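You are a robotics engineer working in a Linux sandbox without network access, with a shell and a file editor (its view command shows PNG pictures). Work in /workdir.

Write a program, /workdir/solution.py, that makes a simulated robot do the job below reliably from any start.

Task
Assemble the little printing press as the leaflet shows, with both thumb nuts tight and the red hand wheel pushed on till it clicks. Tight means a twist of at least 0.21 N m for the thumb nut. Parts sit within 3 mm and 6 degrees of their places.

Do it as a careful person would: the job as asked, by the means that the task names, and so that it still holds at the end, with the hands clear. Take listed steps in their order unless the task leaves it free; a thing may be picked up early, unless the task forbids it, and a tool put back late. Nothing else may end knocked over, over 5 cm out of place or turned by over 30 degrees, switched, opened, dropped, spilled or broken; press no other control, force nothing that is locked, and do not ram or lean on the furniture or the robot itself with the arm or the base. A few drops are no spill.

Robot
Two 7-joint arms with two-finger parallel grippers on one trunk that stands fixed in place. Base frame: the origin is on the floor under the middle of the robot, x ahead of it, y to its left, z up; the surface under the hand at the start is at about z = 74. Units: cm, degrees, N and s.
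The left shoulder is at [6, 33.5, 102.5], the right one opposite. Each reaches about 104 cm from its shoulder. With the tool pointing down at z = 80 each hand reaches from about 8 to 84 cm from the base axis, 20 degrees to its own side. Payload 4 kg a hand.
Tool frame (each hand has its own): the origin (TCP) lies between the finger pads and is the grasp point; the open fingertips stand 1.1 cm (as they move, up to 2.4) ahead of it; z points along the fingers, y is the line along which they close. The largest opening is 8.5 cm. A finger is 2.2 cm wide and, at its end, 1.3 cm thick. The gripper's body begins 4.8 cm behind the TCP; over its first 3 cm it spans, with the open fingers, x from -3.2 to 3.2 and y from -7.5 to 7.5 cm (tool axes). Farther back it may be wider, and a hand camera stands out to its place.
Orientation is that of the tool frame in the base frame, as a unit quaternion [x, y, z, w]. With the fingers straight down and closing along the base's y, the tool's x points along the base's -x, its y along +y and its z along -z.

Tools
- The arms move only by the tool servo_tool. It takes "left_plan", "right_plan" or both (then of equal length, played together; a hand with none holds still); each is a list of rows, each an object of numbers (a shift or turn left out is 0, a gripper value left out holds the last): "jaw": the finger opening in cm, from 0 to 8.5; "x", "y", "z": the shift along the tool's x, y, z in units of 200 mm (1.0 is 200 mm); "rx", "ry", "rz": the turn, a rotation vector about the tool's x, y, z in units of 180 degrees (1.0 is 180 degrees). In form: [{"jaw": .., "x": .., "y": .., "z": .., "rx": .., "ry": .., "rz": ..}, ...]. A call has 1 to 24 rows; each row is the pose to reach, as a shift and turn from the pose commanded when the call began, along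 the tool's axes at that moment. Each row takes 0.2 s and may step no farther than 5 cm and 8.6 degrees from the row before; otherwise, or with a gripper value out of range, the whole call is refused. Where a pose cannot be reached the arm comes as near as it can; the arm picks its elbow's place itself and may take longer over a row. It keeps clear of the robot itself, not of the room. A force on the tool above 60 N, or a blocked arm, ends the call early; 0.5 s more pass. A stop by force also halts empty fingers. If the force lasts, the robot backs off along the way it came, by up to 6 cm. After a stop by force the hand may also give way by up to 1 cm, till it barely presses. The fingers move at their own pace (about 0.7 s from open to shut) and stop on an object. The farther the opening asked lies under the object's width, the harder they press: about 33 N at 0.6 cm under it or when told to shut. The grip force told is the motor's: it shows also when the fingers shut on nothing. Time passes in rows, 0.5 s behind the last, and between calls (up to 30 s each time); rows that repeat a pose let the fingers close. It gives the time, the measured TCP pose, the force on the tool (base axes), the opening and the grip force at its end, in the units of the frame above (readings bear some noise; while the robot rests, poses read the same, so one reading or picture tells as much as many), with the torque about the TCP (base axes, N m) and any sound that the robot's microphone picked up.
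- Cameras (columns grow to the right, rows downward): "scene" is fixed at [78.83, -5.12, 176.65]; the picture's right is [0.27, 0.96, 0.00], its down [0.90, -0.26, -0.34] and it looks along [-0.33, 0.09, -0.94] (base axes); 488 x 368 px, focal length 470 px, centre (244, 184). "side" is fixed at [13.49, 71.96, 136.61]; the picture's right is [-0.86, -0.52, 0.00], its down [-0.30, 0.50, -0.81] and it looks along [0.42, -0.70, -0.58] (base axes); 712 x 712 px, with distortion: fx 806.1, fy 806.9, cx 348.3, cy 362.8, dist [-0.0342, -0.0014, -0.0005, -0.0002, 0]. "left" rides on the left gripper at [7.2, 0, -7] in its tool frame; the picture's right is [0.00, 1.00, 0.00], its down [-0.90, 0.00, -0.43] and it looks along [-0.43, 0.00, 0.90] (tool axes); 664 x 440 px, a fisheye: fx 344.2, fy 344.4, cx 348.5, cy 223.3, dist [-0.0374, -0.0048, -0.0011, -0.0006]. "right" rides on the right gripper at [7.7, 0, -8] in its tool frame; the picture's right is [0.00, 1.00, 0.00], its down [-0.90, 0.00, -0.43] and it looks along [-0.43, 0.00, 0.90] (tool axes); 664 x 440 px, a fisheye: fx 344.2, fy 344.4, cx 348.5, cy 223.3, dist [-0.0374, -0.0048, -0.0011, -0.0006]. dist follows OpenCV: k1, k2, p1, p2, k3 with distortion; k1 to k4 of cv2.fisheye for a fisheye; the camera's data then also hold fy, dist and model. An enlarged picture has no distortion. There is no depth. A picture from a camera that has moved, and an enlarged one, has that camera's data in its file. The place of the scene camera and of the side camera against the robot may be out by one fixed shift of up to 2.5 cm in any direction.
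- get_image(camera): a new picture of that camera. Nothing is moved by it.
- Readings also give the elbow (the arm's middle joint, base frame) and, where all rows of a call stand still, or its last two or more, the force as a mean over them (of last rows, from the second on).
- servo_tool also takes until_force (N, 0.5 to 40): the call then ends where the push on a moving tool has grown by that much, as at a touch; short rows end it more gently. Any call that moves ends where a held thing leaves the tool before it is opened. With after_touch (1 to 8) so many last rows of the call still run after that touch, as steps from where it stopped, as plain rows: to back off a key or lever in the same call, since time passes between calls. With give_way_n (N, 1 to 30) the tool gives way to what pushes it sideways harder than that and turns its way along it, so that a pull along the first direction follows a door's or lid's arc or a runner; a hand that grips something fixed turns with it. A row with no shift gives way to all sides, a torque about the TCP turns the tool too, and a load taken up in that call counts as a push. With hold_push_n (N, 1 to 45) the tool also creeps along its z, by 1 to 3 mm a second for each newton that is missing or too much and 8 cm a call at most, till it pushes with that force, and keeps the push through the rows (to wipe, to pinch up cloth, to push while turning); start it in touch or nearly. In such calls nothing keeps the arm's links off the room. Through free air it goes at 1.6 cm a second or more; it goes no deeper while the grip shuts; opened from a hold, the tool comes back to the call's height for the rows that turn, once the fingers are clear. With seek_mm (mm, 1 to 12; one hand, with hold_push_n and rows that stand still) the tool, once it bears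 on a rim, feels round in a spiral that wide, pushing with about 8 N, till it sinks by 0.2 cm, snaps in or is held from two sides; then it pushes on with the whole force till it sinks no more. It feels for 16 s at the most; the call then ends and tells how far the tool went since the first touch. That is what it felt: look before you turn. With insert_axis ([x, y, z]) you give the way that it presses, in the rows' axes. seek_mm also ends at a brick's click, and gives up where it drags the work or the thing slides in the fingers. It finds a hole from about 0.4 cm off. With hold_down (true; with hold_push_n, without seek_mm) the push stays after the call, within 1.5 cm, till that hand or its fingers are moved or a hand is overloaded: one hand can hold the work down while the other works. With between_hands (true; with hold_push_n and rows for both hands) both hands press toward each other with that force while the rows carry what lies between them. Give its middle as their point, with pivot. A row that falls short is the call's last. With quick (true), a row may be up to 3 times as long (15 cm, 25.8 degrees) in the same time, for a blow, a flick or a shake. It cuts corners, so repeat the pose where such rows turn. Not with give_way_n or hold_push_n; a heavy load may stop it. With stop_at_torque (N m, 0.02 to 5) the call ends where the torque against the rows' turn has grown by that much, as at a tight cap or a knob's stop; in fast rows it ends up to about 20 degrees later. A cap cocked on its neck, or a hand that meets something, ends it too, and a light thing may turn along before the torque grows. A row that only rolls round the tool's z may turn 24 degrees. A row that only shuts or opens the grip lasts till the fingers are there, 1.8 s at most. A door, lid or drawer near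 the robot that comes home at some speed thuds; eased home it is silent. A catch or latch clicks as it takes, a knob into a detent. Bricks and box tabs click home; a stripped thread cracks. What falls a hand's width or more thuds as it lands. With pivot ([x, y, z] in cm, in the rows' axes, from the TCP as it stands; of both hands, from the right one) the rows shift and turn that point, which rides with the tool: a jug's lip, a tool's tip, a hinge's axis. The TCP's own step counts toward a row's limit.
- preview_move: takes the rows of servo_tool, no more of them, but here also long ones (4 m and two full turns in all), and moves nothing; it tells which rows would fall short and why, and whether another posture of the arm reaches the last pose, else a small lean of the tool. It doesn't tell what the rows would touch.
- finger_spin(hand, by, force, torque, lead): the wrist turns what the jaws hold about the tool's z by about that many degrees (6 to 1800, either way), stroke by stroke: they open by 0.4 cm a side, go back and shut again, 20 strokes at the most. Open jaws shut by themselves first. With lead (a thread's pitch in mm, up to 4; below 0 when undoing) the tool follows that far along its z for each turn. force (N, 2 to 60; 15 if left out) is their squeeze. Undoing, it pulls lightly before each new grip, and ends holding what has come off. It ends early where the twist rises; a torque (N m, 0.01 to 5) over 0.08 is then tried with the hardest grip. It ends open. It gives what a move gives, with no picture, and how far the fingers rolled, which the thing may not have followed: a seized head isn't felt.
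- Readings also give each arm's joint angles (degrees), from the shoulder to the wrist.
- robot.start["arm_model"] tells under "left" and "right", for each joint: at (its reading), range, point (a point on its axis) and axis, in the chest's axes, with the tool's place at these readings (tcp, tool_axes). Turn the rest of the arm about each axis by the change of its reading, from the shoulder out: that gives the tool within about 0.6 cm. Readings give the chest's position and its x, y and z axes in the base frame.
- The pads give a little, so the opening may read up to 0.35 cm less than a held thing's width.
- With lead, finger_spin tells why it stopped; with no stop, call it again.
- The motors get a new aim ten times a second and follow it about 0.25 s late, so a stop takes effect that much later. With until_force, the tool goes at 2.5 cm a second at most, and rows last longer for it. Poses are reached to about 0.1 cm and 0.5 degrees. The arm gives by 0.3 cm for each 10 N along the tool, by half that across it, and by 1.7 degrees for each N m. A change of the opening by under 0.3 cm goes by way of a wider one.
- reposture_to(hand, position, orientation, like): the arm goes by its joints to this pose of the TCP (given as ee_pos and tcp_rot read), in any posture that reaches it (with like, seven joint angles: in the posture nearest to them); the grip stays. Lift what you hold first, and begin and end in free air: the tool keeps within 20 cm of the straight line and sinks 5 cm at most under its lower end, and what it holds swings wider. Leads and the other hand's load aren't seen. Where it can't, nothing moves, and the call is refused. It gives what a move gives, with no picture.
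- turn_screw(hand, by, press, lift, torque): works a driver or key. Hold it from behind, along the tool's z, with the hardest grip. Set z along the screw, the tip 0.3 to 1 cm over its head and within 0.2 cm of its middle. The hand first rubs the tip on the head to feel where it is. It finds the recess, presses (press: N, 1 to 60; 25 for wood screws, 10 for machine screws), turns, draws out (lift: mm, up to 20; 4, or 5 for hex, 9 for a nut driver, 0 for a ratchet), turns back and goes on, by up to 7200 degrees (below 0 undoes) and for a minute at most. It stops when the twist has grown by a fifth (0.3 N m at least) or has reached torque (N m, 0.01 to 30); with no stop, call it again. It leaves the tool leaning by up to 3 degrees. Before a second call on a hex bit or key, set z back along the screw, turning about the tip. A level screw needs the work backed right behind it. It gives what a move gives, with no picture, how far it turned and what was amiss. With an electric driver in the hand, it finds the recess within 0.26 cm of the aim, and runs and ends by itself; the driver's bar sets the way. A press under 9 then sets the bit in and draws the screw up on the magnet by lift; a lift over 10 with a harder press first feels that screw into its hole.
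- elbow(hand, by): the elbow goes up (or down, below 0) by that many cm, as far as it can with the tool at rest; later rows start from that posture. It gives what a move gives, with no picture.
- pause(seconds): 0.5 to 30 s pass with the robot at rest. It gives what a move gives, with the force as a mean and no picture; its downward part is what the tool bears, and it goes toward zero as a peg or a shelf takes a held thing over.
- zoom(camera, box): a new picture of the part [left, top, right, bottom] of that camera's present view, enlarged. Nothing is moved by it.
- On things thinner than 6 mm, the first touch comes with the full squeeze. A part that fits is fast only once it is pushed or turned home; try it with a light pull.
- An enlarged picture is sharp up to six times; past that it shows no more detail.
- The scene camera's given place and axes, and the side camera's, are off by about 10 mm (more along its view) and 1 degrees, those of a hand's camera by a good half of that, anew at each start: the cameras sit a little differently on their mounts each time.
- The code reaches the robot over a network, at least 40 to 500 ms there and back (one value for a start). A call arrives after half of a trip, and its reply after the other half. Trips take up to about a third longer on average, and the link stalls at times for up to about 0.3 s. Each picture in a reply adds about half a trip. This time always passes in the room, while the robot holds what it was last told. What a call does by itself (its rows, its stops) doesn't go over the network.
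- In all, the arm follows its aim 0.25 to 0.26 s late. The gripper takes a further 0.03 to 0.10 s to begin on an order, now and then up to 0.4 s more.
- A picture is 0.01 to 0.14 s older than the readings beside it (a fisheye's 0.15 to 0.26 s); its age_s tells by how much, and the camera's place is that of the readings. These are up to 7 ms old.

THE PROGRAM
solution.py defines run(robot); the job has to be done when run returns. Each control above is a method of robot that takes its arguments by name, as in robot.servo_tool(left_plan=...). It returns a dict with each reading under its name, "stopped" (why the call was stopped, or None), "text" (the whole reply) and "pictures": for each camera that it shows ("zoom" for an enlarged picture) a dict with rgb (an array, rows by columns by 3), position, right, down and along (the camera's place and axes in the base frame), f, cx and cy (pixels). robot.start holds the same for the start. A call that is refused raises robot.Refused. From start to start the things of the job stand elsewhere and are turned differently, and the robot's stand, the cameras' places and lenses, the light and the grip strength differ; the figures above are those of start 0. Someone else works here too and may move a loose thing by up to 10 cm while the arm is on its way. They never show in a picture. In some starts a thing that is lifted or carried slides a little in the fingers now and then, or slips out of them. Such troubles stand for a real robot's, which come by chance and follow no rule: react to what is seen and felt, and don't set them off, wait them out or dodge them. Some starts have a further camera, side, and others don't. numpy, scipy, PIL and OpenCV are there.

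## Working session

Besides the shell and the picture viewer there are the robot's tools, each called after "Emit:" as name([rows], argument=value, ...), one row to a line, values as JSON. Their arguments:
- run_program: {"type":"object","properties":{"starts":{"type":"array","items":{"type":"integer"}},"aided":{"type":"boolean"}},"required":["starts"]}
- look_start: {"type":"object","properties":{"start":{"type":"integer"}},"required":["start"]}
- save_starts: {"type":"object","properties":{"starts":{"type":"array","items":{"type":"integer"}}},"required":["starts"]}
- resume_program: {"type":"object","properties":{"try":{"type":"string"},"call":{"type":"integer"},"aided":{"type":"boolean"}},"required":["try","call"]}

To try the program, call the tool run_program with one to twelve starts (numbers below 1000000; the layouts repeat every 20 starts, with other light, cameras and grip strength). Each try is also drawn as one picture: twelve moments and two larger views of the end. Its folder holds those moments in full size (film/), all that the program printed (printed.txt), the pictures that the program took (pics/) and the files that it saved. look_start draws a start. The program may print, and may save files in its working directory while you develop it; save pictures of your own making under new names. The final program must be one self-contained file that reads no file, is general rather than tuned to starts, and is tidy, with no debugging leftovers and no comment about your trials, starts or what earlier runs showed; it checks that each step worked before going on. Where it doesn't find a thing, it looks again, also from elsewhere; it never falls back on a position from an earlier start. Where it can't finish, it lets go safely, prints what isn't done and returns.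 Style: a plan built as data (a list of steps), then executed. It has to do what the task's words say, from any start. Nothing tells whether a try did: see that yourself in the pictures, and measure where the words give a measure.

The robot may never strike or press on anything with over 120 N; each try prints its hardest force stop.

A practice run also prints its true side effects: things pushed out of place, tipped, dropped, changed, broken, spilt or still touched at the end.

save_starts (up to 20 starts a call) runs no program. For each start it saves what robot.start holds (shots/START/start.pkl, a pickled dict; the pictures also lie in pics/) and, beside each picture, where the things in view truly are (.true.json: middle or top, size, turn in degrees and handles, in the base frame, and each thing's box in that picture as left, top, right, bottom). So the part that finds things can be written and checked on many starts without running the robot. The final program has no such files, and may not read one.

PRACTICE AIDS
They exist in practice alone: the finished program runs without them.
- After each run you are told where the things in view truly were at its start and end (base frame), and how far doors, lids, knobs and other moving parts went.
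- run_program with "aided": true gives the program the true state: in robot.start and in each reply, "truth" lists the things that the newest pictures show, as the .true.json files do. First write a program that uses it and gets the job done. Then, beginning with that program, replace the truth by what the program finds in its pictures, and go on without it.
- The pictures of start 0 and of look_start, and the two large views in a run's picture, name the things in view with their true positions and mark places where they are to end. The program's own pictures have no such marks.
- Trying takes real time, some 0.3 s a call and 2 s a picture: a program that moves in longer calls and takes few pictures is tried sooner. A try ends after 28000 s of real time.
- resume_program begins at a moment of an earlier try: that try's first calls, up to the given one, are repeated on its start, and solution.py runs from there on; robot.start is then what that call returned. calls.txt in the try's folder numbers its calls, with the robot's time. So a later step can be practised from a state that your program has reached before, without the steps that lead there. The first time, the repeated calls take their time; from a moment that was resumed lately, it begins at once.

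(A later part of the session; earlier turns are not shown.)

```bash
cd /workdir; cat src/c_models.py src/d_arm.py
```

```text
# --------------------------------------------------------------------------------------- the press

def press_frame():
    pieces = [box((-6, 6), (-9.5, 9.5), (0, 0.7))]
    for i, j in product((-1, 1), repeat=2):
        cheek = (3.62 * i, 4.8 * i)
        pin = [(9.83, 0.39), (12.26, 0.39), (12.36, 0.31)] if i == j else \
              [(9.83, 0.38), (10.52, 0.38), (10.67, 0.23)]
        pieces += [
            prism(cheek, [(0.666 * j, 0.7), (4.2 * j, 0.7), (2.89 * j, 9.83), (0.9 * j, 9.83), (0.666 * j, 9.61)]),
            box(cheek, (0.45 * j, 0.666 * j), (0.7, 7.18)),
            box((2.93 * i, 3.38 * i), (6.13 * j, 7.06 * j), (4.12, 4.52)),
            lathe(pin, centre=(4.2 * i, 2 * j, 0), sides=16)]
    for i in (-1, 1):
        pieces += [box((3.62 * i, 4.8 * i), (-0.45, 0.45), (0.7, 2.33)),
                   box((-3.38, 3.38), (6.13 * i, 7.06 * i), (0.7, 4.12))]
    return Shape(pieces, [(oblong((-5.88, -5.06), (-2.2, 2.2), 0.7), UP)], 0.3)


def roller(body, shoulder, near_end, journal):
    def rod(start, end, radius, bevel):
        return lathe([(start, radius - bevel), (start + bevel, radius),
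                      (end - bevel, radius), (end, radius - bevel)], "x")
    return Shape([rod(-body, body, 1.4, 0.08), rod(-shoulder, shoulder, 0.8, 0.1),
                  rod(near_end, 5.0, journal, 0.16)])


BOARD_LEVEL, BOARD_THICKNESS = 74.6, 0.6
FRAME = press_frame()
BOARD = Shape([box((-12, 20), (-39, 39), (-BOARD_THICKNESS, 0))], spacing=0.8)
LEAFLET = Shape([apply(turn("z", 90), prism((-22, 22), [(0.3, 0), (-19.5, 0), (-11, 27), (-8.2, 27)]))], spacing=5.0)
STEEL = roller(2.82, 3.4, -5.0, 0.4)
RUBBER = roller(2.9, 3.47, -7.4, 0.6)
BED = Shape([box((-2.8, 2.8), (-8.8, 8.8), (-0.55, 0.55))],
            [(oblong((-1.88, 1.88), (-7.69, -3.54), 0.55), UP)])
FERN = Shape([box((-1.8, 1.8), (-2, 2), (-0.7, 0.7))], spacing=0.12)
LONG_LEAVES = box(np.arange(-0.8, 0.3, 0.1), np.arange(1.0, 1.45, 0.1), [0.7])
BEARING = Shape([box((0.67 * i, 1.03 * i), (-0.98, 0.98), (-0.8, 0.8)) for i in (-1, 1)]
                + [box((-0.67, 0.67), (-0.56, 0.56), (-0.8, 0.8))], spacing=0.1)
PLATE = Shape([box((-5.2, 5.2), (-2.9, 2.9), (-0.5, 0.5))],
              [(lathe([(0.5 * k, 0.466)], centre=(4.2 * i, 2 * j, 0), sides=16), k * UP)
               for i, j, k in product((-1, 1), repeat=3)])
NUT = Shape([lathe([(-0.36, 1.5), (0.85, 1.5)], sides=12), lathe([(-0.85, 0.8), (-0.36, 0.8)], sides=24)],
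            [(lathe([(0.85 * k, 0.44)], sides=20), k * UP) for k in (-1, 1)], 0.12)
WHEEL = Shape([lathe([(-1.6, 2.7), (-1.4, 2.9), (-0.4, 2.9), (-0.2, 2.7)], "x", sides=48),
               lathe([(-0.2, 1.1), (1.6, 1.1)], "x")],
              [(lathe([(1.6, 0.64)], "x", sides=20), X)])

DOWN = turn("y", 180)
HALF_TURNS = [np.eye(4)] + [turn(axis, 180) for axis in "xyz"]


@dataclass(eq=False)
class Grip:
    """A way of holding a part."""
    across: np.ndarray          # the direction in which the fingers close
    width: float
    depths: tuple               # how far the fingertips may go past the centre, the best first
    centre: tuple = (0, 0, 0)
    cost: float = 0.0
    up: tuple = (0, 0, 1)       # the side from which the hand comes, unless it leans
    slack: float = 0.4          # how much the opening may differ from the width

    def hands(self):
        """The tool's poses in the part's axes, each with its cost."""
        square = pose(self.centre, np.c_[np.cross(self.up, self.across), self.across, np.negative(self.up)])
        for lean, side, (rank, depth) in product(range(0, 360, 15), (0, 180), enumerate(self.depths)):
            yield square @ turn("y", lean) @ turn("z", side) @ shift(z=depth - fingertip(self.width)), self.cost + rank


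@dataclass(eq=False)
class Part:
    name: str
    shape: Shape
    colour: str                 # the colour by which it is spotted from afar ...
    patch: tuple                # ... and the size of that patch
    hues: tuple                 # the colours that its body may show from near by
    grips: list
    twins: tuple = (np.eye(4),) # the turns that leave its shape the same
    sides: tuple = ()           # its directions, other than z, that may point up as it lies
    axle: str = ""              # the axis about which it is round
    emblem: np.ndarray = None   # dark points that tell its twins apart
    sure: float = 0.6

    def attitudes(self):
        """Which of its directions may point up, in groups from the usual to the rare."""
        yield [UP]
        if self.sides:
            yield self.sides
        if self.shape.radius < 3.5:
            z = np.linspace(-0.995, 0.995, 200)
            around = np.arange(200) * np.pi * (3 - np.sqrt(5))
            ups = np.c_[np.sqrt(1 - z ** 2) * np.cos(around), np.sqrt(1 - z ** 2) * np.sin(around), z]
            if self.axle:
                lean = np.radians(np.arange(10, 180, 13))
                ups = np.roll(np.c_[np.sin(lean), 0 * lean, np.cos(lean)], "xyz".index(self.axle) + 1, axis=1)
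            yield [up for up in ups if all(tuple(up.round(3)) >= tuple(apply(T, up).round(3)) for T in self.twins)]

    def yaws(self, up):
        if self.axle and abs(up["xyz".index(self.axle)]) > 0.999:
            return np.arange(0, 30, 7.5)
        half = any(apply(T, up) @ up > 0.999 for T in self.twins[1:])
        return np.arange(0, 180 if half else 360, min(12.0, 40 / self.shape.radius))

    def righted(self, T, views):
        """Of the poses that look the same, the one that stands most nearly upright or shows the emblem."""
        def shown(twin):
            view = max(views, key=lambda view: unit(view.eye - twin[:3, 3]) @ twin[:3, 2])
            if unit(view.eye - twin[:3, 3]) @ twin[:3, 2] < 0.2:
                return 0.15
            spots, mirrored = (sample(view.rgb, view.project(apply(at, self.emblem))[None])[0, :, 0]
                               for at in (twin, twin @ turn("z", 180)))
            return np.mean(spots < 0.8 * np.median(mirrored))

        if self.axle == "x":
            return T @ turn("x", np.degrees(np.arctan2(-T[2, 1], T[2, 2])))
        return max((T @ twin for twin in self.twins), key=(lambda twin: twin[2, 2]) if self.emblem is None else shown)

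    def held_still(self, T, views, reaches, stiffness=0.0, axes=np.eye(3)):
        """Fits the part's shape without turning it about its axle."""
        fitted = fit(self.shape, T, views, reaches, stiffness, axes)
        if self.axle == "x":
            return pose(fitted[:3, 3], (aligning(T[:3, 0], fitted[:3, 0]) @ T)[:3, :3])
        return fitted

    def rough_grips(self, T):
        """Level grips across the part as it lies, good only for moving it to a better spot."""
        directions = [apply(turn("z", yaw), X) @ T[:3, :3] for yaw in range(0, 180, 15)]
        widths = [np.ptp(self.shape.corners @ across) for across in directions]
        return [Grip(across, width, (0.4, 0.0, -0.3), cost=8 + 10 * (width - min(widths)), up=T[2, :3], slack=1.0)
                for across, width in zip(directions, widths) if width < min(7.0, min(widths) + 0.5)]

    @property
    def equals(self):
        """The turns of the part that make no difference to the press."""
        return self.twins if self.emblem is None else self.twins[:1]


STEEL_ROLLER = Part("steel roller", STEEL, "grey", (5.4, 2.2), ("grey", "white"),
                    [Grip(Y, 2.8, (0.8, 0.55), (x, 0, 0), abs(x)) for x in (0, -1, 1)],
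                    (np.eye(4), turn("z", 180)), axle="x")
PRESS_BED = Part("press bed", BED, "white", (17, 5), ("white", "grey"),
                 [Grip(X, 5.6, (0.3, 0.05), (0, y, 0), cost) for y, cost in ((5.8, 0), (-5.8, 1), (7.4, 4), (-7.4, 6), (0, 0))],
                 sides=(-UP, X, -X))
FERN_BLOCK = Part("fern block", FERN, "green", (1.6, 1.6), ("green", "grey", "ground"),
                  [Grip(X, 3.6, (-0.05,)), Grip(Y, 4.0, (-0.05,), cost=1), Grip(X, 3.6, (0.4,)), Grip(Y, 4.0, (0.4,)),
                   Grip(UP, 1.4, (0.0,), up=X)],
                  HALF_TURNS, (X, Y), emblem=LONG_LEAVES)
RUBBER_ROLLER = Part("rubber roller", RUBBER, "black", (5.4, 2.4), ("black",),
                     [Grip(Y, 2.8, (0.8, 0.55), (x, 0, 0), abs(x)) for x in (0, -1, 1)], axle="x")
BRASS_BEARING = Part("bearing", BEARING, "yellow", (1.5, 1.5), ("yellow",),
                     [Grip(X, 2.06, (0.4, -0.17)), Grip(Y, 1.96, (0.4, 0.1, -0.17)), Grip(UP, 1.6, (0.4, -0.17), up=X)],
                     HALF_TURNS, (X, Y))
TOP_PLATE = Part("top plate", PLATE, "yellow", (10, 5.4), ("yellow",),
                 [Grip(Y, 5.8, (0.25, 0.05), (x, 0, 0), abs(x)) for x in (0, -1.5, 1.5, -3, 3)], HALF_TURNS, (Y,))
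THUMB_NUT = Part("thumb nut", NUT, "black", (2.1, 2.1), ("black",),
                 [Grip(apply(turn("z", yaw), Y), 2.9, (0.5, 0.25), (0, 0, 0.25)) for yaw in range(0, 180, 30)],
                 [turn("z", yaw) for yaw in range(0, 360, 30)], (-UP, X), "z", sure=0.7)
HAND_WHEEL = Part("hand wheel", WHEEL, "red", (4.6, 2.0), ("red",),
                  [Grip(Y, 5.8, (0.75, 0.45), (-0.9, 0, 0))], sides=(X, -X), axle="x")


# ---------------------------------------------------------------------------------------- the arms

FINGER = Shape([prism((-1.15, 1.15), [(0, 0), (1.35, 0), (1.6, -3.3), (0, -3.3)]),
                prism((-1.5, 1.5), [(0, -3.3), (1.6, -3.3), (3.3, -4.5), (3.3, -6.5), (0, -6.5)])], spacing=0.4)
HAND = Shape([box((-3.2, 3.2), (-3.8, 3.8), (-6.4, -5.0)), box((-2, 2), (-7.2, 7.2), (-10, -5.0)),
              lathe([(-6.4, 3.8), (-12, 3.8), (-13, 4.7), (-24, 4.7)], sides=16),
              box((5.7, 9.7), (-2, 2), (-10.5, -5.8)), box((-6.5, 6), (-2.5, 2.5), (-13, -9))], spacing=0.7)
JOINT_ROOM = 8


def fingertip(opening):
    """How far the fingertips stand ahead of the TCP; they swing on an arc as they close."""
    return 2.4 - 5.72 * (0.9947 - np.sqrt(1 - (opening / 11.44 - 0.1028) ** 2))


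def finger_poses(opening):
    return [turn("z", side) @ shift(0, opening / 2, fingertip(opening)) for side in (0, 180)]


@lru_cache(maxsize=None)
def hand_points(opening):
    return np.vstack([HAND.points] + [apply(T, np.r_[FINGER.points, FINGER.corners]) for T in finger_poses(opening)])


def route(start, goal, step=4.0, swing=7.5, long_way=False):
    """Poses along the straight line from start to goal, turning the short or the long way round."""
    change = goal @ inv(start)
    yaw = heading(change)
    lean = rotvec(turn("z", -yaw) @ change)
    if long_way:
        yaw -= np.copysign(360, yaw)
    count = int(np.ceil(max(apart(start, goal) / step, np.hypot(yaw, np.degrees(norm(lean))) / swing, 1)))
    return [pose(start[:3, 3] + f * (goal - start)[:3, 3],
                 spin(UP * np.radians(f * yaw)) @ spin(f * lean) @ start[:3, :3])
            for f in np.arange(1, count + 1) / count]


class Terrain:
    """The height of whatever stands on the table, on a fine grid."""
    CELL, CORNER, SIZE = 0.1, np.array([0.0, -85.0]), (1200, 1700)

    def __init__(self, level, bodies=()):
        self.height = np.full(self.SIZE, level, np.float32)
        for shape, T in bodies:
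            corners = self.cells(apply(T, shape.corners))
            cells = np.mgrid[corners[0].min():corners[0].max() + 1, corners[1].min():corners[1].max() + 1]
            xy = (cells.reshape(2, -1).T + 0.5) * self.CELL + self.CORNER
            above = np.c_[xy, np.full(len(xy), 200.0)]
            self.raise_to(np.c_[xy, 200 - shape.entries(apply(inv(T), above), -T[2:3, :3])])

    def cells(self, points):
        return tuple(((points[:, :2] - self.CORNER) / self.CELL).astype(int).clip(0, np.array(self.SIZE) - 1).T)

    def raise_to(self, points):
        np.maximum.at(self.height, self.cells(points), points[:, 2].astype(np.float32))

    def clears(self, points, above=0.0, beside=0.0):
        nudges = [(0, 0, 0)] + [(x, y, 0) for x, y in product((-beside, beside), repeat=2) if beside]
        return all((points[:, 2] - self.height[self.cells(points + nudge)]).min() >= above for nudge in nudges)


class Arm:
    """One arm with its gripper and camera."""

    def __init__(self, robot, name, readings):
        self.robot, self.name, self.readings = robot, name, readings
        self.side, self.sounds = 1 if name == "left" else -1, []
        model = robot.start["arm_model"][name]
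        chest = pose(robot.start["chest position"], np.transpose(robot.start["chest axes"]))
        self.zero, (self.low, self.high) = np.array(model["at"]), np.transpose(model["range"])
        self.pivots, self.axes = apply(chest, model["point"]), unit(np.array(model["axis"]) @ chest[:3, :3].T)
        self.home = chest @ pose(model["tcp"], Rotation.from_matrix(np.transpose(model["tool_axes"])).as_matrix())
        self.lens = robot.start["pictures"][name]
        self.stated_mount = self.mount = inv(self.pose) @ camera_pose(self.lens)

    def reading(self, key):
        return np.array(self.readings[f"{self.name}_{key}"], float)

    @property
    def pose(self):
        return pose(self.reading("ee_pos"), Rotation.from_quat(self.reading("tcp_rot")).as_matrix())

    @property
    def joints(self):
        return self.reading("joint angles")

    @property
    def gap(self):
        return float(self.reading("finger_gap"))

    def forward(self, joints):
        """The tool's pose and the Jacobian at these joint angles."""
        T, pivots, axes = np.eye(4), [], []
        for pivot, axis, change in zip(self.pivots, self.axes, np.radians(joints - self.zero)):
            pivots.append(apply(T, pivot))
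            axes.append(T[:3, :3] @ axis)
            R = spin(axis * change)
            T = T @ pose(pivot - R @ pivot, R)
        T = T @ self.home
        return T, np.hstack([np.cross(axes, T[:3, 3] - np.array(pivots)) / 30, axes]).T

    def room(self, joints):
        """How far the nearest joint is from its stop."""
        return min((joints - self.low).min(), (self.high - joints).min())

    def follow(self, joints, poses):
        """The least room left to the joints along the poses, and their angles at the end."""
        room, excused = np.inf, min(self.room(joints), 0) - 8
        for count, goal in enumerate(poses):
            for _ in range(8):
                T, J = self.forward(joints)
                error = np.r_[(goal - T)[:3, 3] / 30, cv2.Rodrigues(goal[:3, :3] @ T[:3, :3].T)[0][:, 0]]
                if norm(error) < 4e-3:
                    break
                joints = joints + np.degrees(J.T @ np.linalg.solve(J @ J.T + 1e-4 * np.eye(6), error))
            else:
                return -np.inf, joints
            room = min(room, self.room(joints))
            if room < excused:
                break
        return room, joints

    def reaches(self, goal):
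        """A quick test of the wrist's distance from the shoulder."""
        wrist = apply(goal @ inv(self.home), self.pivots[5])
        upper, lower = norm(self.pivots[3] - self.pivots[1]), norm(self.pivots[5] - self.pivots[3])
        return 0.34 < norm(wrist - self.pivots[1]) / (upper + lower) < 0.99

    def command(self, control, **arguments):
        reply = getattr(self.robot, control)(**arguments)
        self.readings.update(reply)
        if reply.get("heard"):
            self.sounds.append(reply["heard"])
        return reply

    def servo(self, rows, **options):
        return self.command("servo_tool", **{f"{self.name}_plan": rows}, **options)

    def play(self, poses, jaw=None, **options):
        """Runs through the poses; returns the last reply."""
        for first in range(0, len(poses), 24):
            rows = []
            for T in inv(self.pose) @ np.array(poses[first:first + 24]):
                values = np.r_[T[:3, 3] / 20, rotvec(T) / np.pi].tolist()
                rows.append(dict(zip(("x", "y", "z", "rx", "ry", "rz"), values)))
                if jaw is not None:
                    rows[-1]["jaw"] = float(jaw)
            reply = self.servo(rows, **options)
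            if reply["stopped"]:
                break
        return reply

    def move(self, goal, step=2.0, **options):
        return self.play(route(self.pose, goal, step), **options)

    def settle(self, goal, tolerance=0.04):
        """Moves to a pose near by and takes out what error is left."""
        for _ in range(4):
            if apart(self.pose, goal) < tolerance and angle(self.pose, goal) < 0.3:
                break
            self.travel([route(self.pose, goal, 1.0)], exact=True)

    def roll(self, degrees, jaw):
        """Turns the open hand about its own axis."""
        count = int(np.ceil(abs(degrees) / 23))
        if count:
            self.servo([{"rz": float(degrees * k / count / 180), "jaw": jaw} for k in range(1, count + 1)])

    def set_jaw(self, opening):
        self.servo([{"jaw": float(np.clip(opening, 0, 8.5))}])

    def way(self, goal, terrain, body, floor, start=None):
        """Plans up, across and down to the goal, with the body's points clear of the terrain and
        above the floor on the way across. Gives the legs and the end's joint angles, or None."""
        T, joints = start or (self.pose, self.joints)
        needed = min(JOINT_ROOM, self.room(joints) - 8)
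        turns = [long_way for long_way in (False, True)
                 if self.reaches(goal) and self.room(self.follow(joints, route(T, goal, 12, 30, long_way))[1]) > JOINT_ROOM]
        for long_way, extra in product(turns, (0, 2, 4, 6, 10, 15, 22)):
            high = [shift(z=max(0, floor + extra - apply(end, body)[:, 2].min())) @ end for end in (T, goal)]
            across = route(*high, long_way=long_way)
            if all(terrain.clears(apply(at, body), 1.0, 1.0) for at in across):
                legs = [route(T, high[0], 2.5), across, route(high[1], goal, 2.5)]
                room, end = self.follow(joints, [at for leg in legs for at in leg[::-2][::-1]])
                if room > needed and self.room(end) > JOINT_ROOM:
                    return legs, end
        return None

    def travel(self, legs, jaw=None, exact=False, **options):
        """Runs through the legs, on which nothing should be touched."""
        for leg in legs:
            if exact or apart(self.pose, leg[-1]) > 0.3 or angle(self.pose, leg[-1]) > 1 or len(leg) > 2:
                reply = self.play(leg, jaw, **options)
                if reply["stopped"]:
                    raise Setback(f"the {self.name} arm was stopped: {reply['stopped']}")

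    def aimed(self, target, sight, distance, yaw, pitch):
        """The tool's pose from which the camera, pitched from straight down and turned by the yaw,
        has the target along the line of sight."""
        camera_lean = np.degrees(np.arccos(self.stated_mount[2, 2]))
        axes = (turn("z", yaw) @ turn("y", camera_lean - pitch) @ DOWN)[:3, :3]
        return pose(target - distance * unit(np.array(sight, float)) - axes @ self.mount[:3, 3], axes)

    def view_of(self, picture, bodies=()):
        tool = pose(self.pose[:3, 3], (camera_pose(picture) @ inv(self.stated_mount))[:3, :3])
        return View(picture, self, tool, [(FINGER, tool @ T) for T in finger_poses(self.gap)] + list(bodies))

    def look(self, target=None, radius=0.0, bodies=(), settled=False):
        """The camera's whole picture or, with a target, an enlarged one of that radius round it."""
        if not settled:
            self.command("pause", seconds=0.5)
        if target is None:
            return self.view_of(self.robot.get_image(camera=self.name)["pictures"][self.name], bodies)
        point = apply(inv(self.pose @ self.mount), target)
        size = np.array(self.lens["rgb"].shape[1::-1])
        half = int(np.clip(self.lens["f"] * np.arctan(radius / norm(point)), 30, size.min() // 2 - 1))
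        middle = to_pixels(self.lens, point).clip(half, size - half).astype(int)
        reply = self.robot.zoom(camera=self.name, box=np.r_[middle - half, middle + half].tolist())
        return self.view_of(reply["pictures"]["zoom"], bodies)
```

```bash
cd /workdir; cat src/e_bench.py
```

```text
# --------------------------------------------------------------------------------------- the bench

CLEAR_HEIGHT = 112
CALIBRATION_VIEWS = ((-90, 52), (-90, 2), (-180, 25), (-270, 25), (-60, 45), (-135, 10), (-120, 45))
OUTLOOKS = (((48, 41, -90), (48, 13, -90)),
            ((40, 30, -180), (56, 36, -270), (54, 4, -270), (36, 8, -90)))


@dataclass
class Find:
    """A part seen at a pose, with the enlarged and the whole pictures of it."""
    part: Part
    arm: Arm
    pose: np.ndarray
    views: list
    wholes: list


class Bench:
    """What is known about the work on the table, and the ways of looking at it."""

    def __init__(self, robot):
        readings = dict(robot.start)
        self.arms = [Arm(robot, name, readings) for name in ("left", "right")]
        self.frame = self.board = self.leaflet = self.active = None
        self.seated, self.survey, self.recent = [], [], []
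        self.terrain = Terrain(101)

    @property
    def press(self):
        """The frame and the parts seated in it, as shapes with their poses."""
        return [(FRAME, self.frame)] + [(part.shape, self.frame @ T) for part, T in self.seated]

    def remap(self):
        self.terrain = Terrain(self.board[2, 3] - BOARD_THICKNESS,
                               [(BOARD, self.board), (LEAFLET, self.leaflet)] + self.press)

    def way(self, arm, goal, opening=8.5, load=np.zeros((0, 3)), start=None):
        return arm.way(goal, self.terrain, np.r_[hand_points(opening), load], BOARD_LEVEL + 7.5, start)

    def park(self, arm):
        """Raises an arm and takes it to its own side, in a posture with room on every joint."""
        arm.travel([route(arm.pose, shift(z=max(0, CLEAR_HEIGHT - arm.pose[2, 3])) @ arm.pose)])
        arm.command("reposture_to", hand=arm.name, position=[34, 48 * arm.side, CLEAR_HEIGHT],
                    orientation=[1, 0, 0, 0], like=[25 * arm.side, 0, 0, 70, 0, 70, 0])
        note("parked", arm.name, arm.pose[:3, 3], arm.joints) #DBG

    def use(self, arm):
        """Gives the room over the table to one arm."""
        if self.active not in (arm, None):
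            self.park(self.active)
        self.active = arm

    def visit(self, arm, goals):
        """Takes the open hand to the first of the goals that is free and within reach."""
        self.use(arm)
        hand = hand_points(8.5)
        for goal in goals:
            way = self.terrain.clears(apply(goal, hand), 1.5, 1.0) and self.way(arm, goal)
            if way:
                arm.travel(way[0], 8.5)
                return True
        return False

    def look_round(self, outlooks):
        """Takes whole pictures of the table from above."""
        self.survey, self.recent = [], []
        for arm in sorted(self.arms, key=lambda arm: arm is not self.active)[::1 if self.active else -1]:
            for x, y, yaw in outlooks:
                target = np.array([x, y * arm.side, BOARD_LEVEL])
                if self.visit(arm, (arm.aimed(target, -UP, height, (yaw + swing) * arm.side, 13)
                                    for swing in (0, 180, -30, 30) for height in (43, 47, 38))):
                    self.survey.append(arm.look())
                note("outlook", arm.name, arm.pose[:3, 3], arm.joints) #DBG

    def prepare(self):
        """Finds the frame, the board and the leaflet, and calibrates both hand cameras."""
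        for arm in self.arms:
            self.park(arm)
        for outlooks in OUTLOOKS:
            self.look_round(outlooks)
            self.board = self.frame = frame_among(self.survey, Plan((48, 0, BOARD_LEVEL + 0.7), (32, 50), 0.4))
            if self.frame is not None:
                self.leaflet = leaflet_in(self.survey, Plan(apply(self.frame, (22, 0, -0.3)), (12, 40), 0.25), self.frame)
            if self.leaflet is not None:
                break
        else:
            raise Setback("the press frame and its leaflet are not to be seen")
        note("frame", self.frame[:3, 3], heading(self.frame), "leaflet", self.leaflet[:3, 3], heading(self.leaflet)) #DBG
        self.remap()
        for arm in sorted(self.arms, key=lambda arm: arm is not self.active):
            self.calibrate(arm)
        self.board = fit(BOARD, self.frame, self.survey, (1.5, 1.0, 0.6, 0.3), (0, 0, 1e6, 1e9, 1e9, 0))
        note("board", (inv(self.frame) @ self.board)[:3, 3], heading(self.board)) #DBG
        self.remap()

    def calibrate(self, arm):
        """Finds where the arm's camera really sits, from views of the frame from several sides."""
        views, seen = [], []
        for yaw, pitch in CALIBRATION_VIEWS:
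            centre = apply(self.frame, (0, 0, 3))
            sight = apply(turn("z", yaw * arm.side) @ turn("y", -pitch), -UP)
            if not self.visit(arm, (arm.aimed(centre, sight, distance, yaw * arm.side, pitch + 7)
                                    for distance in (29, 34))):
                continue
            view = arm.look(centre, 13.5 if views else 16)
            T, score = frame_in(view, self.frame)
            note("calibration", arm.name, yaw, pitch, T[:3, 3], score, arm.joints) #DBG
            if score > 0.55:
                views.append(view)
                seen.append(T)
                self.frame = shift(*T[:2, 3], BOARD_LEVEL) @ turn("z", heading(T))
            if len(views) < 4:
                continue
            equations = np.vstack([np.c_[np.eye(3), -view.camera[:3, :3]] for view in views])
            solution = np.linalg.lstsq(equations, np.hstack([T[:3, 3] for T in seen]), rcond=None)[0]
            arm.mount = arm.stated_mount @ pose(solution[3:])
            T = fit(FRAME, pose(solution[:3], self.frame[:3, :3]), views,
                    (0.5, 0.4, 0.3, 0.2, 0.12, 0.08, 0.06), calibrate=True)
            note("calibrated", arm.name, T[:3, 3], np.degrees(rotvec(T)), (inv(arm.stated_mount) @ arm.mount)[:3, 3], [support(FRAME, T, [view]) for view in views]) #DBG
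            if min(support(FRAME, T, [view]) for view in views) > 0.5:
                arm.board = np.median([board_colour(view, T) for view in views], axis=0)
                self.frame = shift(*T[:3, 3]) @ turn("z", heading(T))
                return self.remap()
            arm.mount = arm.stated_mount
        raise Setback(f"the {arm.name} camera could not be calibrated")

    def close_views(self, arm, target, radius):
        """Enlarged and whole pictures of a place from two sides."""
        rim = target + lathe([(0, min(radius, 3.0))], sides=8)
        sights = [apply(turn("z", yaw) @ turn("y", lean), -UP) for lean in (18, 30) for yaw in range(0, 360, 45)]
        hidden = [sum(shape.hides(apply(inv(T), target - 25 * sight), apply(inv(T), rim)).sum()
                      for shape, T in self.press) for sight in sights]
        views, wholes = [], []
        self.use(arm)
        for _ in range(2):
            goals, now = [], arm.pose
            for (sight, loss), farther, swing in product(zip(sights, hidden), (0, 6, 14), (0, 45, -45, 90, -90, 180)):
                if all(sight @ unit(target - view.eye) < np.cos(np.radians(30)) for view in views):
                    yaw = heading(now @ DOWN) + swing
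                    ahead = np.degrees(np.arcsin(apply(turn("z", -yaw), sight)[0]))
                    goal = arm.aimed(target, sight, 20 + radius * 0.7 + farther, yaw, np.clip(ahead + 8, 8, 35))
                    cost = 3 * loss + farther + abs(swing) / 20 + 0.1 * apart(goal, now) + 40 * (1 + sight[2])
                    goals.append((cost, goal))
            if not self.visit(arm, (goal for _, goal in sorted(goals, key=lambda pair: pair[0]))):
                raise Setback(f"the {arm.name} arm cannot look there")
            views.append(arm.look(target, radius + 2.5, self.press))
            wholes.append(arm.look(bodies=self.press + [(LEAFLET, self.leaflet)], settled=True))
        self.recent = wholes
        return views, wholes

    def examine(self, part, place):
        """Looks closely at a place; gives the part if it is there."""
        offset = place[1] - self.frame[1, 3] / 2
        arm = self.active if abs(offset) < 4 else self.arms[int(offset < 0)]
        views, wholes = self.close_views(arm, place, part.shape.radius)
        T, score = identify(part, views, place, self.levels(place), 1.8)
        note("examined", part.name, place, T[:3, 3], heading(T), tilt(T[:3, 2]), score, arm.joints) #DBG
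        taken = any(other is part and apart(self.frame @ seat, T) < 1 for other, seat in self.seated)
        if score < 0.52 or taken:
            return None
        for view in wholes:
            view.blockers.append((part.shape, T))
        return Find(part, arm, T, views, wholes)

    def levels(self, place):
        """The heights of the surfaces on which something near a place may rest."""
        heights = self.terrain.height[self.terrain.cells(place + box(*[np.arange(-2, 2.1, 0.5)] * 2, [0]))]
        heights = np.r_[heights, self.board[2, 3] + np.array([-BOARD_THICKNESS, 0, 0.6])]
        return [np.median(heights[np.rint(heights / 0.6) == k]) for k in np.unique(np.rint(heights / 0.6))]

    def locate(self, part, place=None):
        """Finds a part: where it was last, where the pictures at hand suggest, or after looking round."""
        found = place is not None and self.examine(part, place)
        plan = Plan(apply(self.board, (4, 0, 1.3)), (27, 58), 0.3)
        for outlooks in (None, *OUTLOOKS):
            if outlooks and not found:
                self.look_round(outlooks)
            tried = []
            while not found and len(tried) < (3 if outlooks else 2):
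                places = sightings(part, self.survey + self.recent, plan, self.board, self.press + [(LEAFLET, self.leaflet)])
                places = [place for place in places if all(norm(place - other) > 2 for other in tried)]
                if not places:
                    break
                tried.append(places[0])
                found = self.examine(part, places[0])
        if not found:
            raise Setback(f"the {part.name} is not to be seen")
        return found

    def forget(self, part, T):
        """Blanks a part that has been taken away in the pictures at hand."""
        for view in self.survey + self.recent:
            view.blockers.append((part.shape, T))

    def refit_frame(self, view):
        """Measures the frame anew, since it stands loose."""
        T = fit(FRAME, self.frame, [view], (0.4, 0.25, 0.12, 0.08, 0.06), (1, 1, 60, 1e6, 1e6, 50))
        score = support(FRAME, T, [view])
        note("refit", (inv(self.frame) @ T)[:3, 3], heading(inv(self.frame) @ T), score) #DBG
        if score < 0.3:
            raise Setback("the press frame is not where it was")
        self.frame = T
```

```bash
cd /workdir; cat src/f_job.py
```

```text
# ----------------------------------------------------------------------------------------- the job

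SPARE_OPENING, LET_GO_OPENING = 1.4, 1.0
ATTEMPTS = 8


@dataclass
class Step:
    words: str
    part: Part
    seat: np.ndarray            # the part's place, in the axes of what carries it
    entry: float                # how far before that place it first meets the press
    action: str = "set_in"
    carrier: Part = None        # the part that carries it, if not the frame
    way_in: tuple = (0, 0, -1)


@dataclass
class Hold:
    """A part in the fingers, with its pose in the tool's axes."""
    part: Part
    arm: Arm
    width: float
    inside: np.ndarray
    chances: int                # how many more times seating it may be tried with this hold

    @property
    def pose(self):
        return self.arm.pose @ self.inside

    @property
    def load(self):
        return apply(self.inside, np.r_[self.part.shape.points, self.part.shape.corners])


class Assembler(Bench):
    """Fetches the parts and fits them."""

    def __init__(self, robot):
        super().__init__(robot)
        self.refused = robot.Refused
        self.hold = self.last_seen = None
        self.blocked = []

    def seat(self, step):
        carriers = [T for part, T in self.seated if part is step.carrier]
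        return self.frame @ (carriers[0] if carriers else np.eye(4)) @ step.seat

    def before(self, step, distance):
        """The shift that goes back by this distance along the step's way in."""
        return pose(-distance * self.frame[:3, :3] @ step.way_in)

    def fits(self, tool, width, spare, above=0.1, beside=0.1):
        """Whether the hand has room at a pose, shut on a part and opened from it."""
        return all(self.terrain.clears(apply(tool, hand_points(min(8.5, opening))), above, beside)
                   for opening in (width, width + spare))

    def seatings(self, step, inside, width, leeway=0.0):
        """The part's twin places that the hand can serve with the part held like this."""
        for twin in step.part.equals:
            seat = self.seat(step) @ twin
            tool = seat @ inv(inside)
            if tilt(-tool[:3, 2]) < 46 and self.fits(shift(z=leeway) @ tool, width, LET_GO_OPENING, 0.05, 0.05):
                yield seat

    def resting(self, part, tool, inside, width, spot):
        """How far from upright, and in what pose, the hand could lay a part down at a spot: the best
        of its flat sides, or else just as it is held."""
        ups = {tuple(apply(twin, up).round(6)) for twin in part.twins for up in (UP, *part.sides)}
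        options = []
        for up in np.array([*ups, (tool @ inside)[2, :3]]):
            T = pose(spot - UP * (part.shape.corners @ up).min()) @ aligning(up, UP)
            lean, as_held = tilt(-(T @ inv(inside))[:3, 2]), tuple(up) not in ups
            if as_held or (lean < 52 and self.fits(T @ inv(inside), width, LET_GO_OPENING, 0.03, 0.0)):
                wrong = min(tilt((T @ twin)[:3, 2]) for twin in part.equals)
                options.append((wrong + 8 * as_held + lean / 20, T))
        return min(options, key=lambda option: option[0])

    def grasps(self, step, found):
        """The ways of taking a part, the best first: those that can seat it, then those that right it."""
        part, options, spans = found.part, [], []
        for grip in part.grips + part.rough_grips(found.pose):
            fingers = np.vstack([apply(T, FINGER.points[::3]) for spare in (0.6, SPARE_OPENING)
                                 for T in finger_poses(min(8.5, grip.width + spare))])
            for hand, cost in grip.hands():
                tool = found.pose @ hand
                lean = tilt(-tool[:3, 2])
                if lean > 52 or not self.fits(tool, grip.width, SPARE_OPENING):
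                    continue
                seat = next(self.seatings(step, inv(hand), grip.width), None) if grip in part.grips else None
                if seat is not None:
                    cost += tilt(-(seat @ hand)[:3, 2]) / 6
                else:
                    cost += 25 + self.resting(part, tool, inv(hand), grip.width, apply(self.board, (0, 29, 0)))[0] / 2
                cost += lean / 12 + sum(20 for other in self.blocked if apart(tool, other) < 1.2 and
                                        abs(tool[:3, 1] @ other[:3, 1]) > 0.9)
                options.append((cost, tool, grip, seat is not None))
                spans.append(apply(tool, fingers))
        if not options:
            return []
        spans = np.array(spans)
        crowded = cluttered(spans, found.wholes, self.board) & (spans[..., 2] < self.board[2, 3] + 6.5)
        costs = [option[0] for option in options] + 0.5 * crowded.sum(1)
        note("grasps", len(options), np.sort(costs)[:8], crowded.sum(1)[np.argsort(costs)[:8]]) #DBG
        return [options[k][1:] for k in np.argsort(costs)]

    def pick(self, step, found):
        """Takes a part up and measures it in the fingers."""
        part, arm = found.part, found.arm
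        for tool, grip, final in self.grasps(step, found):
            opening, hand = min(8.5, grip.width + SPARE_OPENING), inv(found.pose) @ tool
            start = tool @ shift(z=-4)
            way = self.terrain.clears(apply(start, hand_points(opening)), 0.1, 0.1) and self.way(arm, start, opening)
            load = apply(inv(hand), part.shape.corners)
            hovers = (self.before(step, step.entry + 1) @ seat @ hand for seat in self.seatings(step, inv(hand), grip.width))
            if way and (not final or any(self.way(arm, hover, grip.width, load, (start, way[1])) for hover in hovers)):
                break
        else:
            raise Setback(f"there is no way to grasp the {part.name}")
        note("grasp", arm.name, tool[:3, 3], heading(tool @ DOWN), tilt(-tool[:3, 2]), grip.width, final) #DBG
        arm.travel(way[0], opening)
        arm.settle(start, 0.12)
        view = arm.look(found.pose[:3, 3], part.shape.radius + 1, self.press)
        T = part.held_still(found.pose, found.views + [view], (0.15, 0.08, 0.06))
        note("again", (T - found.pose)[:3, 3], support(part.shape, T, [view])) #DBG
        if support(part.shape, T, [view], 0.08) < 0.35:
            self.last_seen = None
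            self.forget(part, found.pose)
            self.recent.append(arm.look(settled=True))
            raise Setback(f"the {part.name} has moved")
        tool = T @ hand
        try:
            arm.travel([route(arm.pose, tool @ shift(z=-1.2), 0.5)], until_force=5)
            arm.travel([route(arm.pose, tool, 0.25)], until_force=5)
            arm.set_jaw(0)
            note("shut", (inv(tool) @ arm.pose)[:3, 3], arm.gap, arm.reading("ft_force")) #DBG
            if abs(arm.gap - grip.width) > grip.slack:
                raise Setback(f"the fingers did not close on the {part.name}")
        except Setback:
            self.blocked.append(tool)
            arm.set_jaw(opening)
            arm.move(start)
            raise
        inside = inv(arm.pose) @ T
        inside = shift(y=-apply(inside, grip.centre)[1]) @ inside
        self.hold = Hold(part, arm, grip.width if final else arm.gap, inside, 2 if final else 0)
        self.last_seen = None
        self.forget(part, T)
        arm.travel([route(arm.pose, shift(z=3) @ arm.pose, 0.5)], until_force=12)
        self.measure_hold()

    def measure_hold(self, radius=0.0, target=None):
        """Measures where the part lies in the fingers; gives the picture."""
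        hold = self.hold
        part, arm = hold.part, hold.arm
        view = arm.look(hold.pose[:3, 3] if target is None else target, max(radius, part.shape.radius + 0.8))
        axes = view.tool[:3, :3]
        best = None, -1.0
        for x, z in ((0, 0), (0, 0.5), (0.5, 0), (-0.5, 0), (0, 1.0), (0.6, 0.6), (-0.6, 0.6), (0, -0.5)):
            guess = view.tool @ shift(x, 0, z) @ hold.inside
            T = part.held_still(guess, [view], (0.35, 0.25, 0.15, 0.08, 0.06), (0.5, 3, 3, 30, 1, 30), axes)
            best = max(best, (T, support(part.shape, T, [view])), key=lambda pair: pair[1])
            if best[1] > 0.55:
                break
        change = inv(view.tool) @ best[0]
        note("in hand", change[:3, 3], "moved", (change - hold.inside)[:3, 3], np.degrees(rotvec(change @ inv(hold.inside))), best[1], arm.gap) #DBG
        if best[1] < 0.3:
            hold.chances = 0
            raise Setback(f"the {part.name} cannot be made out in the fingers")
        hold.inside = change
        view.blockers.append((part.shape, best[0]))
        return view

    def bring(self, step):
        """Carries the held part to just before its place; gives the tool's pose for having it seated."""
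        hold = self.hold
        arm = hold.arm
        for seat in sorted(self.seatings(step, hold.inside, hold.width, 0.15), key=lambda seat: angle(seat, hold.pose)):
            hover = self.before(step, step.entry + 1) @ seat @ inv(hold.inside)
            way = self.way(arm, hover, hold.width, hold.load)
            if way:
                break
        else:
            hold.chances = 0
            raise Setback(f"the {hold.part.name} cannot be seated as it is held")
        twin = inv(self.seat(step)) @ seat
        arm.travel(way[0][:2])
        arm.travel([route(arm.pose, hover, 0.5)], until_force=8)
        view = self.measure_hold(7.0)
        view.blockers += self.press[1:]
        self.refit_frame(view)
        return self.seat(step) @ twin @ inv(hold.inside)

    def feed(self, step, tool, enough):
        """Moves the held part in under a force guard, feeling for the way where it catches, until it
        is no farther than enough from its place."""
        arm = self.hold.arm
        way_in = self.frame[:3, :3] @ step.way_in
        arm.settle(self.before(step, step.entry + 0.7) @ tool, 0.1)
        arm.settle(self.before(step, step.entry + 0.25) @ tool)
        note("entry", (arm.pose - self.before(step, step.entry + 0.25) @ tool)[:3, 3], angle(arm.pose, tool), arm.joints) #DBG
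        for force in (4, 8, 0, 8, 0):
            if force:
                if (tool - arm.pose)[:3, 3] @ way_in < 1.2 or not arm.move(self.before(step, 0.7) @ tool, 0.16, until_force=force)["stopped"]:
                    reply = arm.move(self.before(step, -0.4) @ tool, 0.08, until_force=force)
            else:
                reply = arm.servo([{}] * 3, hold_push_n=10, seek_mm=3, insert_axis=(way_in @ arm.pose[:3, :3]).tolist())
                tool = pose((arm.pose - tool)[:3, 3] - (arm.pose - tool)[:3, 3] @ way_in * way_in) @ tool
                note(reply["text"]) #DBG
            left = (tool - arm.pose)[:3, 3] @ way_in
            note("fed", force, left, (arm.pose - tool)[:3, 3], arm.reading("ft_force"), arm.readings.get("heard")) #DBG
            if left < enough:
                return
        arm.move(self.before(step, step.entry + 1) @ tool, 0.5)
        raise Setback(f"the {step.part.name} caught on its way in")

    def let_go(self, rise=3.0):
        hold, self.hold = self.hold, None
        self.last_seen = hold.pose[:3, 3]
        hold.arm.set_jaw(hold.width + LET_GO_OPENING)
        hold.arm.travel([route(hold.arm.pose, hold.arm.pose @ shift(z=-rise), 1.0)])

    def confirm(self, step, arm, seat):
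        """Checks by eye that a part sits in its place, and takes it into the press."""
        part = step.part
        view = arm.look(seat[:3, 3], part.shape.radius + 1, self.press)
        T = part.held_still(seat, [view], (0.3, 0.2, 0.12, 0.08), (1, 1, 5, 10, 10, 1))
        score = support(part.shape, T, [view], 0.07)
        note("confirm", part.name, (T - seat)[:3, 3], angle(T, seat), score) #DBG
        if score < 0.35 or apart(T, seat) > 0.25 or angle(T, seat) > 4.5:
            raise Setback(f"the {part.name} does not sit in its place")
        self.seated.append((part, inv(self.frame) @ pose(np.r_[T[:2, 3], seat[2, 3]], seat[:3, :3])))
        self.remap()

    def set_in(self, step):
        arm, tool = self.hold.arm, self.bring(step)
        seat = tool @ self.hold.inside
        self.feed(step, tool, 0.22)
        self.let_go()
        self.confirm(step, arm, seat)

    def screw_on(self, step):
        """Sets a nut on its stud, runs it down stroke by stroke and tightens it."""
        arm, tool = self.hold.arm, self.bring(step)
        self.feed(step, tool, 1.15)
        height = self.hold.pose[2, 3]
        self.let_go()
        stud = self.seat(step)[:2, 3]
        for stroke in range(16):
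            yaw = heading(arm.pose @ DOWN)
            grasp = shift(*stud, height - 0.2 + fingertip(2.9)) @ turn("z", yaw) @ DOWN
            if not stroke:
                arm.settle(shift(z=2) @ grasp, 0.3)
            arm.roll(arm.joints[6] - 115, jaw=4.2)
            grasp = pose(grasp[:3, 3]) @ turn("z", heading(arm.pose @ DOWN)) @ DOWN
            arm.settle(grasp, 0.07)
            arm.set_jaw(0)
            if abs(arm.gap - 2.9) > 0.3:
                arm.set_jaw(4.2)
                arm.move(shift(z=4) @ arm.pose)
                raise Setback("the thumb nut is not on its stud")
            before = arm.pose[2, 3]
            reply = arm.servo([{"rz": 8.5 * k / 180, "z": 0.125 * 8.5 * k / 360 / 20} for k in range(1, 25)], stop_at_torque=0.15)
            height = max(height - 0.07, self.seat(step)[2, 3])
            note("stroke", arm.pose[:3, 3], height, arm.gap, arm.reading("ft_force"), arm.reading("torque"), arm.joints, reply["stopped"]) #DBG
            twists = []
            while reply["stopped"] and len(twists) < 8 and sum(twist > 0.3 for twist in twists) < 2:
                arm.servo([{"rz": 2 / 180}] * 2)
                twists.append(arm.reading("torque")[2])
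            note("twists", twists) if twists else 0 #DBG
            arm.set_jaw(4.2)
            if sum(twist > 0.3 for twist in twists) >= 2:
                break
        else:
            arm.move(shift(z=4) @ arm.pose)
            raise Setback("the thumb nut does not come tight")
        arm.move(shift(z=3) @ arm.pose)
        self.confirm(step, arm, self.seat(step) @ turn("z", heading(inv(self.frame) @ arm.pose @ DOWN)))

    def push_on(self, step):
        """Pushes the wheel on to its journal until it clicks."""
        arm, tool = self.hold.arm, self.bring(step)
        seat = tool @ self.hold.inside
        arm.sounds.clear()
        self.feed(step, tool, 0.6)
        for force in (6, 10, 14):
            if not arm.sounds:
                arm.move(self.before(step, -0.3) @ tool, 0.08, until_force=force)
                note("push", force, (arm.pose - tool)[:3, 3], arm.reading("ft_force"), arm.sounds) #DBG
        if not arm.sounds:
            arm.move(self.before(step, step.entry + 1) @ tool, 0.3)
            raise Setback("the hand wheel did not click")
        self.let_go(4.5)
        self.confirm(step, arm, seat)

    def lay_down(self):
        """Lays the held part on a free spot of the board, as nearly upright as the hand allows."""
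        hold = self.hold
        part, arm = hold.part, hold.arm
        views = self.recent + self.survey
        ring = np.vstack([lathe([(0.3, r)], sides=int(6 * r) + 1) for r in np.arange(0.0, part.shape.radius + 3.5, 1.0)])
        spots = apply(self.board, box(np.arange(-6, 15, 2), np.arange(-32, 33, 2), [0]))
        spots = spots[[self.terrain.clears(spot + ring) for spot in spots]]
        costs = 300 * cluttered(spots[:, None] + ring, views, self.board).mean(1) + 0.2 * norm(spots - hold.pose[:3, 3], axis=1)
        for spot in spots[np.argsort(costs)[:30]]:
            rest = self.resting(part, arm.pose, hold.inside, hold.width, spot)[1]
            for yaw in heading(hold.pose @ inv(rest)) + np.array([0, 45, -45, 90, -90, 180]):
                tool = pose(spot) @ turn("z", yaw) @ pose(-spot) @ rest @ inv(hold.inside)
                way = self.fits(shift(z=0.5) @ tool, hold.width, LET_GO_OPENING) and \
                    self.way(arm, shift(z=2) @ tool, hold.width, hold.load)
                if way:
                    arm.travel(way[0])
                    arm.move(shift(z=-0.5) @ tool, 0.12, until_force=4)
                    note("laid", hold.pose[:3, 3], (arm.pose - tool)[:3, 3]) #DBG
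                    return self.let_go()
        raise Setback(f"there is no room to lay the {part.name} down")

    def carry_out(self, step):
        """Does one step, trying again after each setback."""
        self.last_seen, self.blocked = None, []
        for _ in range(ATTEMPTS):
            try:
                if self.hold and abs(self.hold.arm.gap - self.hold.width) > 0.8:
                    self.hold = None
                    self.look_round(OUTLOOKS[0])
                if not self.hold:
                    self.pick(step, self.locate(step.part, self.last_seen))
                if self.hold.chances:
                    self.hold.chances -= 1
                    return getattr(self, step.action)(step)
                self.lay_down()
            except (Setback, self.refused) as setback:
                print(f"{step.words}: {setback}")
                note("SETBACK", setback) #DBG
                self.active.command("pause", seconds=1)
        raise Setback("it did not work in several tries")

    def stand_clear(self):
        """Puts down what is still held and takes the hands away."""
        if self.hold:
            self.lay_down()
        if self.active:
            self.park(self.active)


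PLAN = [
    Step("lay the steel roller in the lower slots", STEEL_ROLLER, shift(z=2.7), 8.0),
    Step("lay the bed on the steel roller", PRESS_BED, shift(z=4.7), 0.4),
    Step("set the fern block in the bed", FERN_BLOCK, shift(0, -5.61, 0.8), 0.45, carrier=PRESS_BED),
    Step("lay the rubber roller in the upper slots", RUBBER_ROLLER, shift(z=7.6), 3.0),
    Step("slide the far bearing in", BRASS_BEARING, shift(4.21, 0, 9.0), 1.65),
    Step("slide the near bearing in", BRASS_BEARING, shift(-4.21, 0, 9.0), 1.65),
    Step("set the top plate on the studs", TOP_PLATE, shift(z=10.35), 2.5),
    Step("screw the far thumb nut tight", THUMB_NUT, shift(4.2, 2, 11.7), 1.5, "screw_on"),
    Step("screw the near thumb nut tight", THUMB_NUT, shift(-4.2, -2, 11.7), 1.5, "screw_on"),
    Step("push the hand wheel on", HAND_WHEEL, shift(-7.1, 0, 7.6), 1.9, "push_on", way_in=(1, 0, 0)),
]


def run(robot):
    assembler, left = Assembler(robot), list(PLAN)
    try:
        assembler.prepare()
        while left:
            note("STEP", left[0].words) #DBG
            assembler.carry_out(left[0])
            left.pop(0)
    except (Setback, robot.Refused) as setback:
        print(f"Giving up: {setback}")
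    try:
        assembler.stand_clear()
    except (Setback, robot.Refused) as setback:
        print(f"The hands could not be taken away: {setback}")
    print("Not done: " + "; ".join(step.words for step in left) if left else "The press is assembled.")
```

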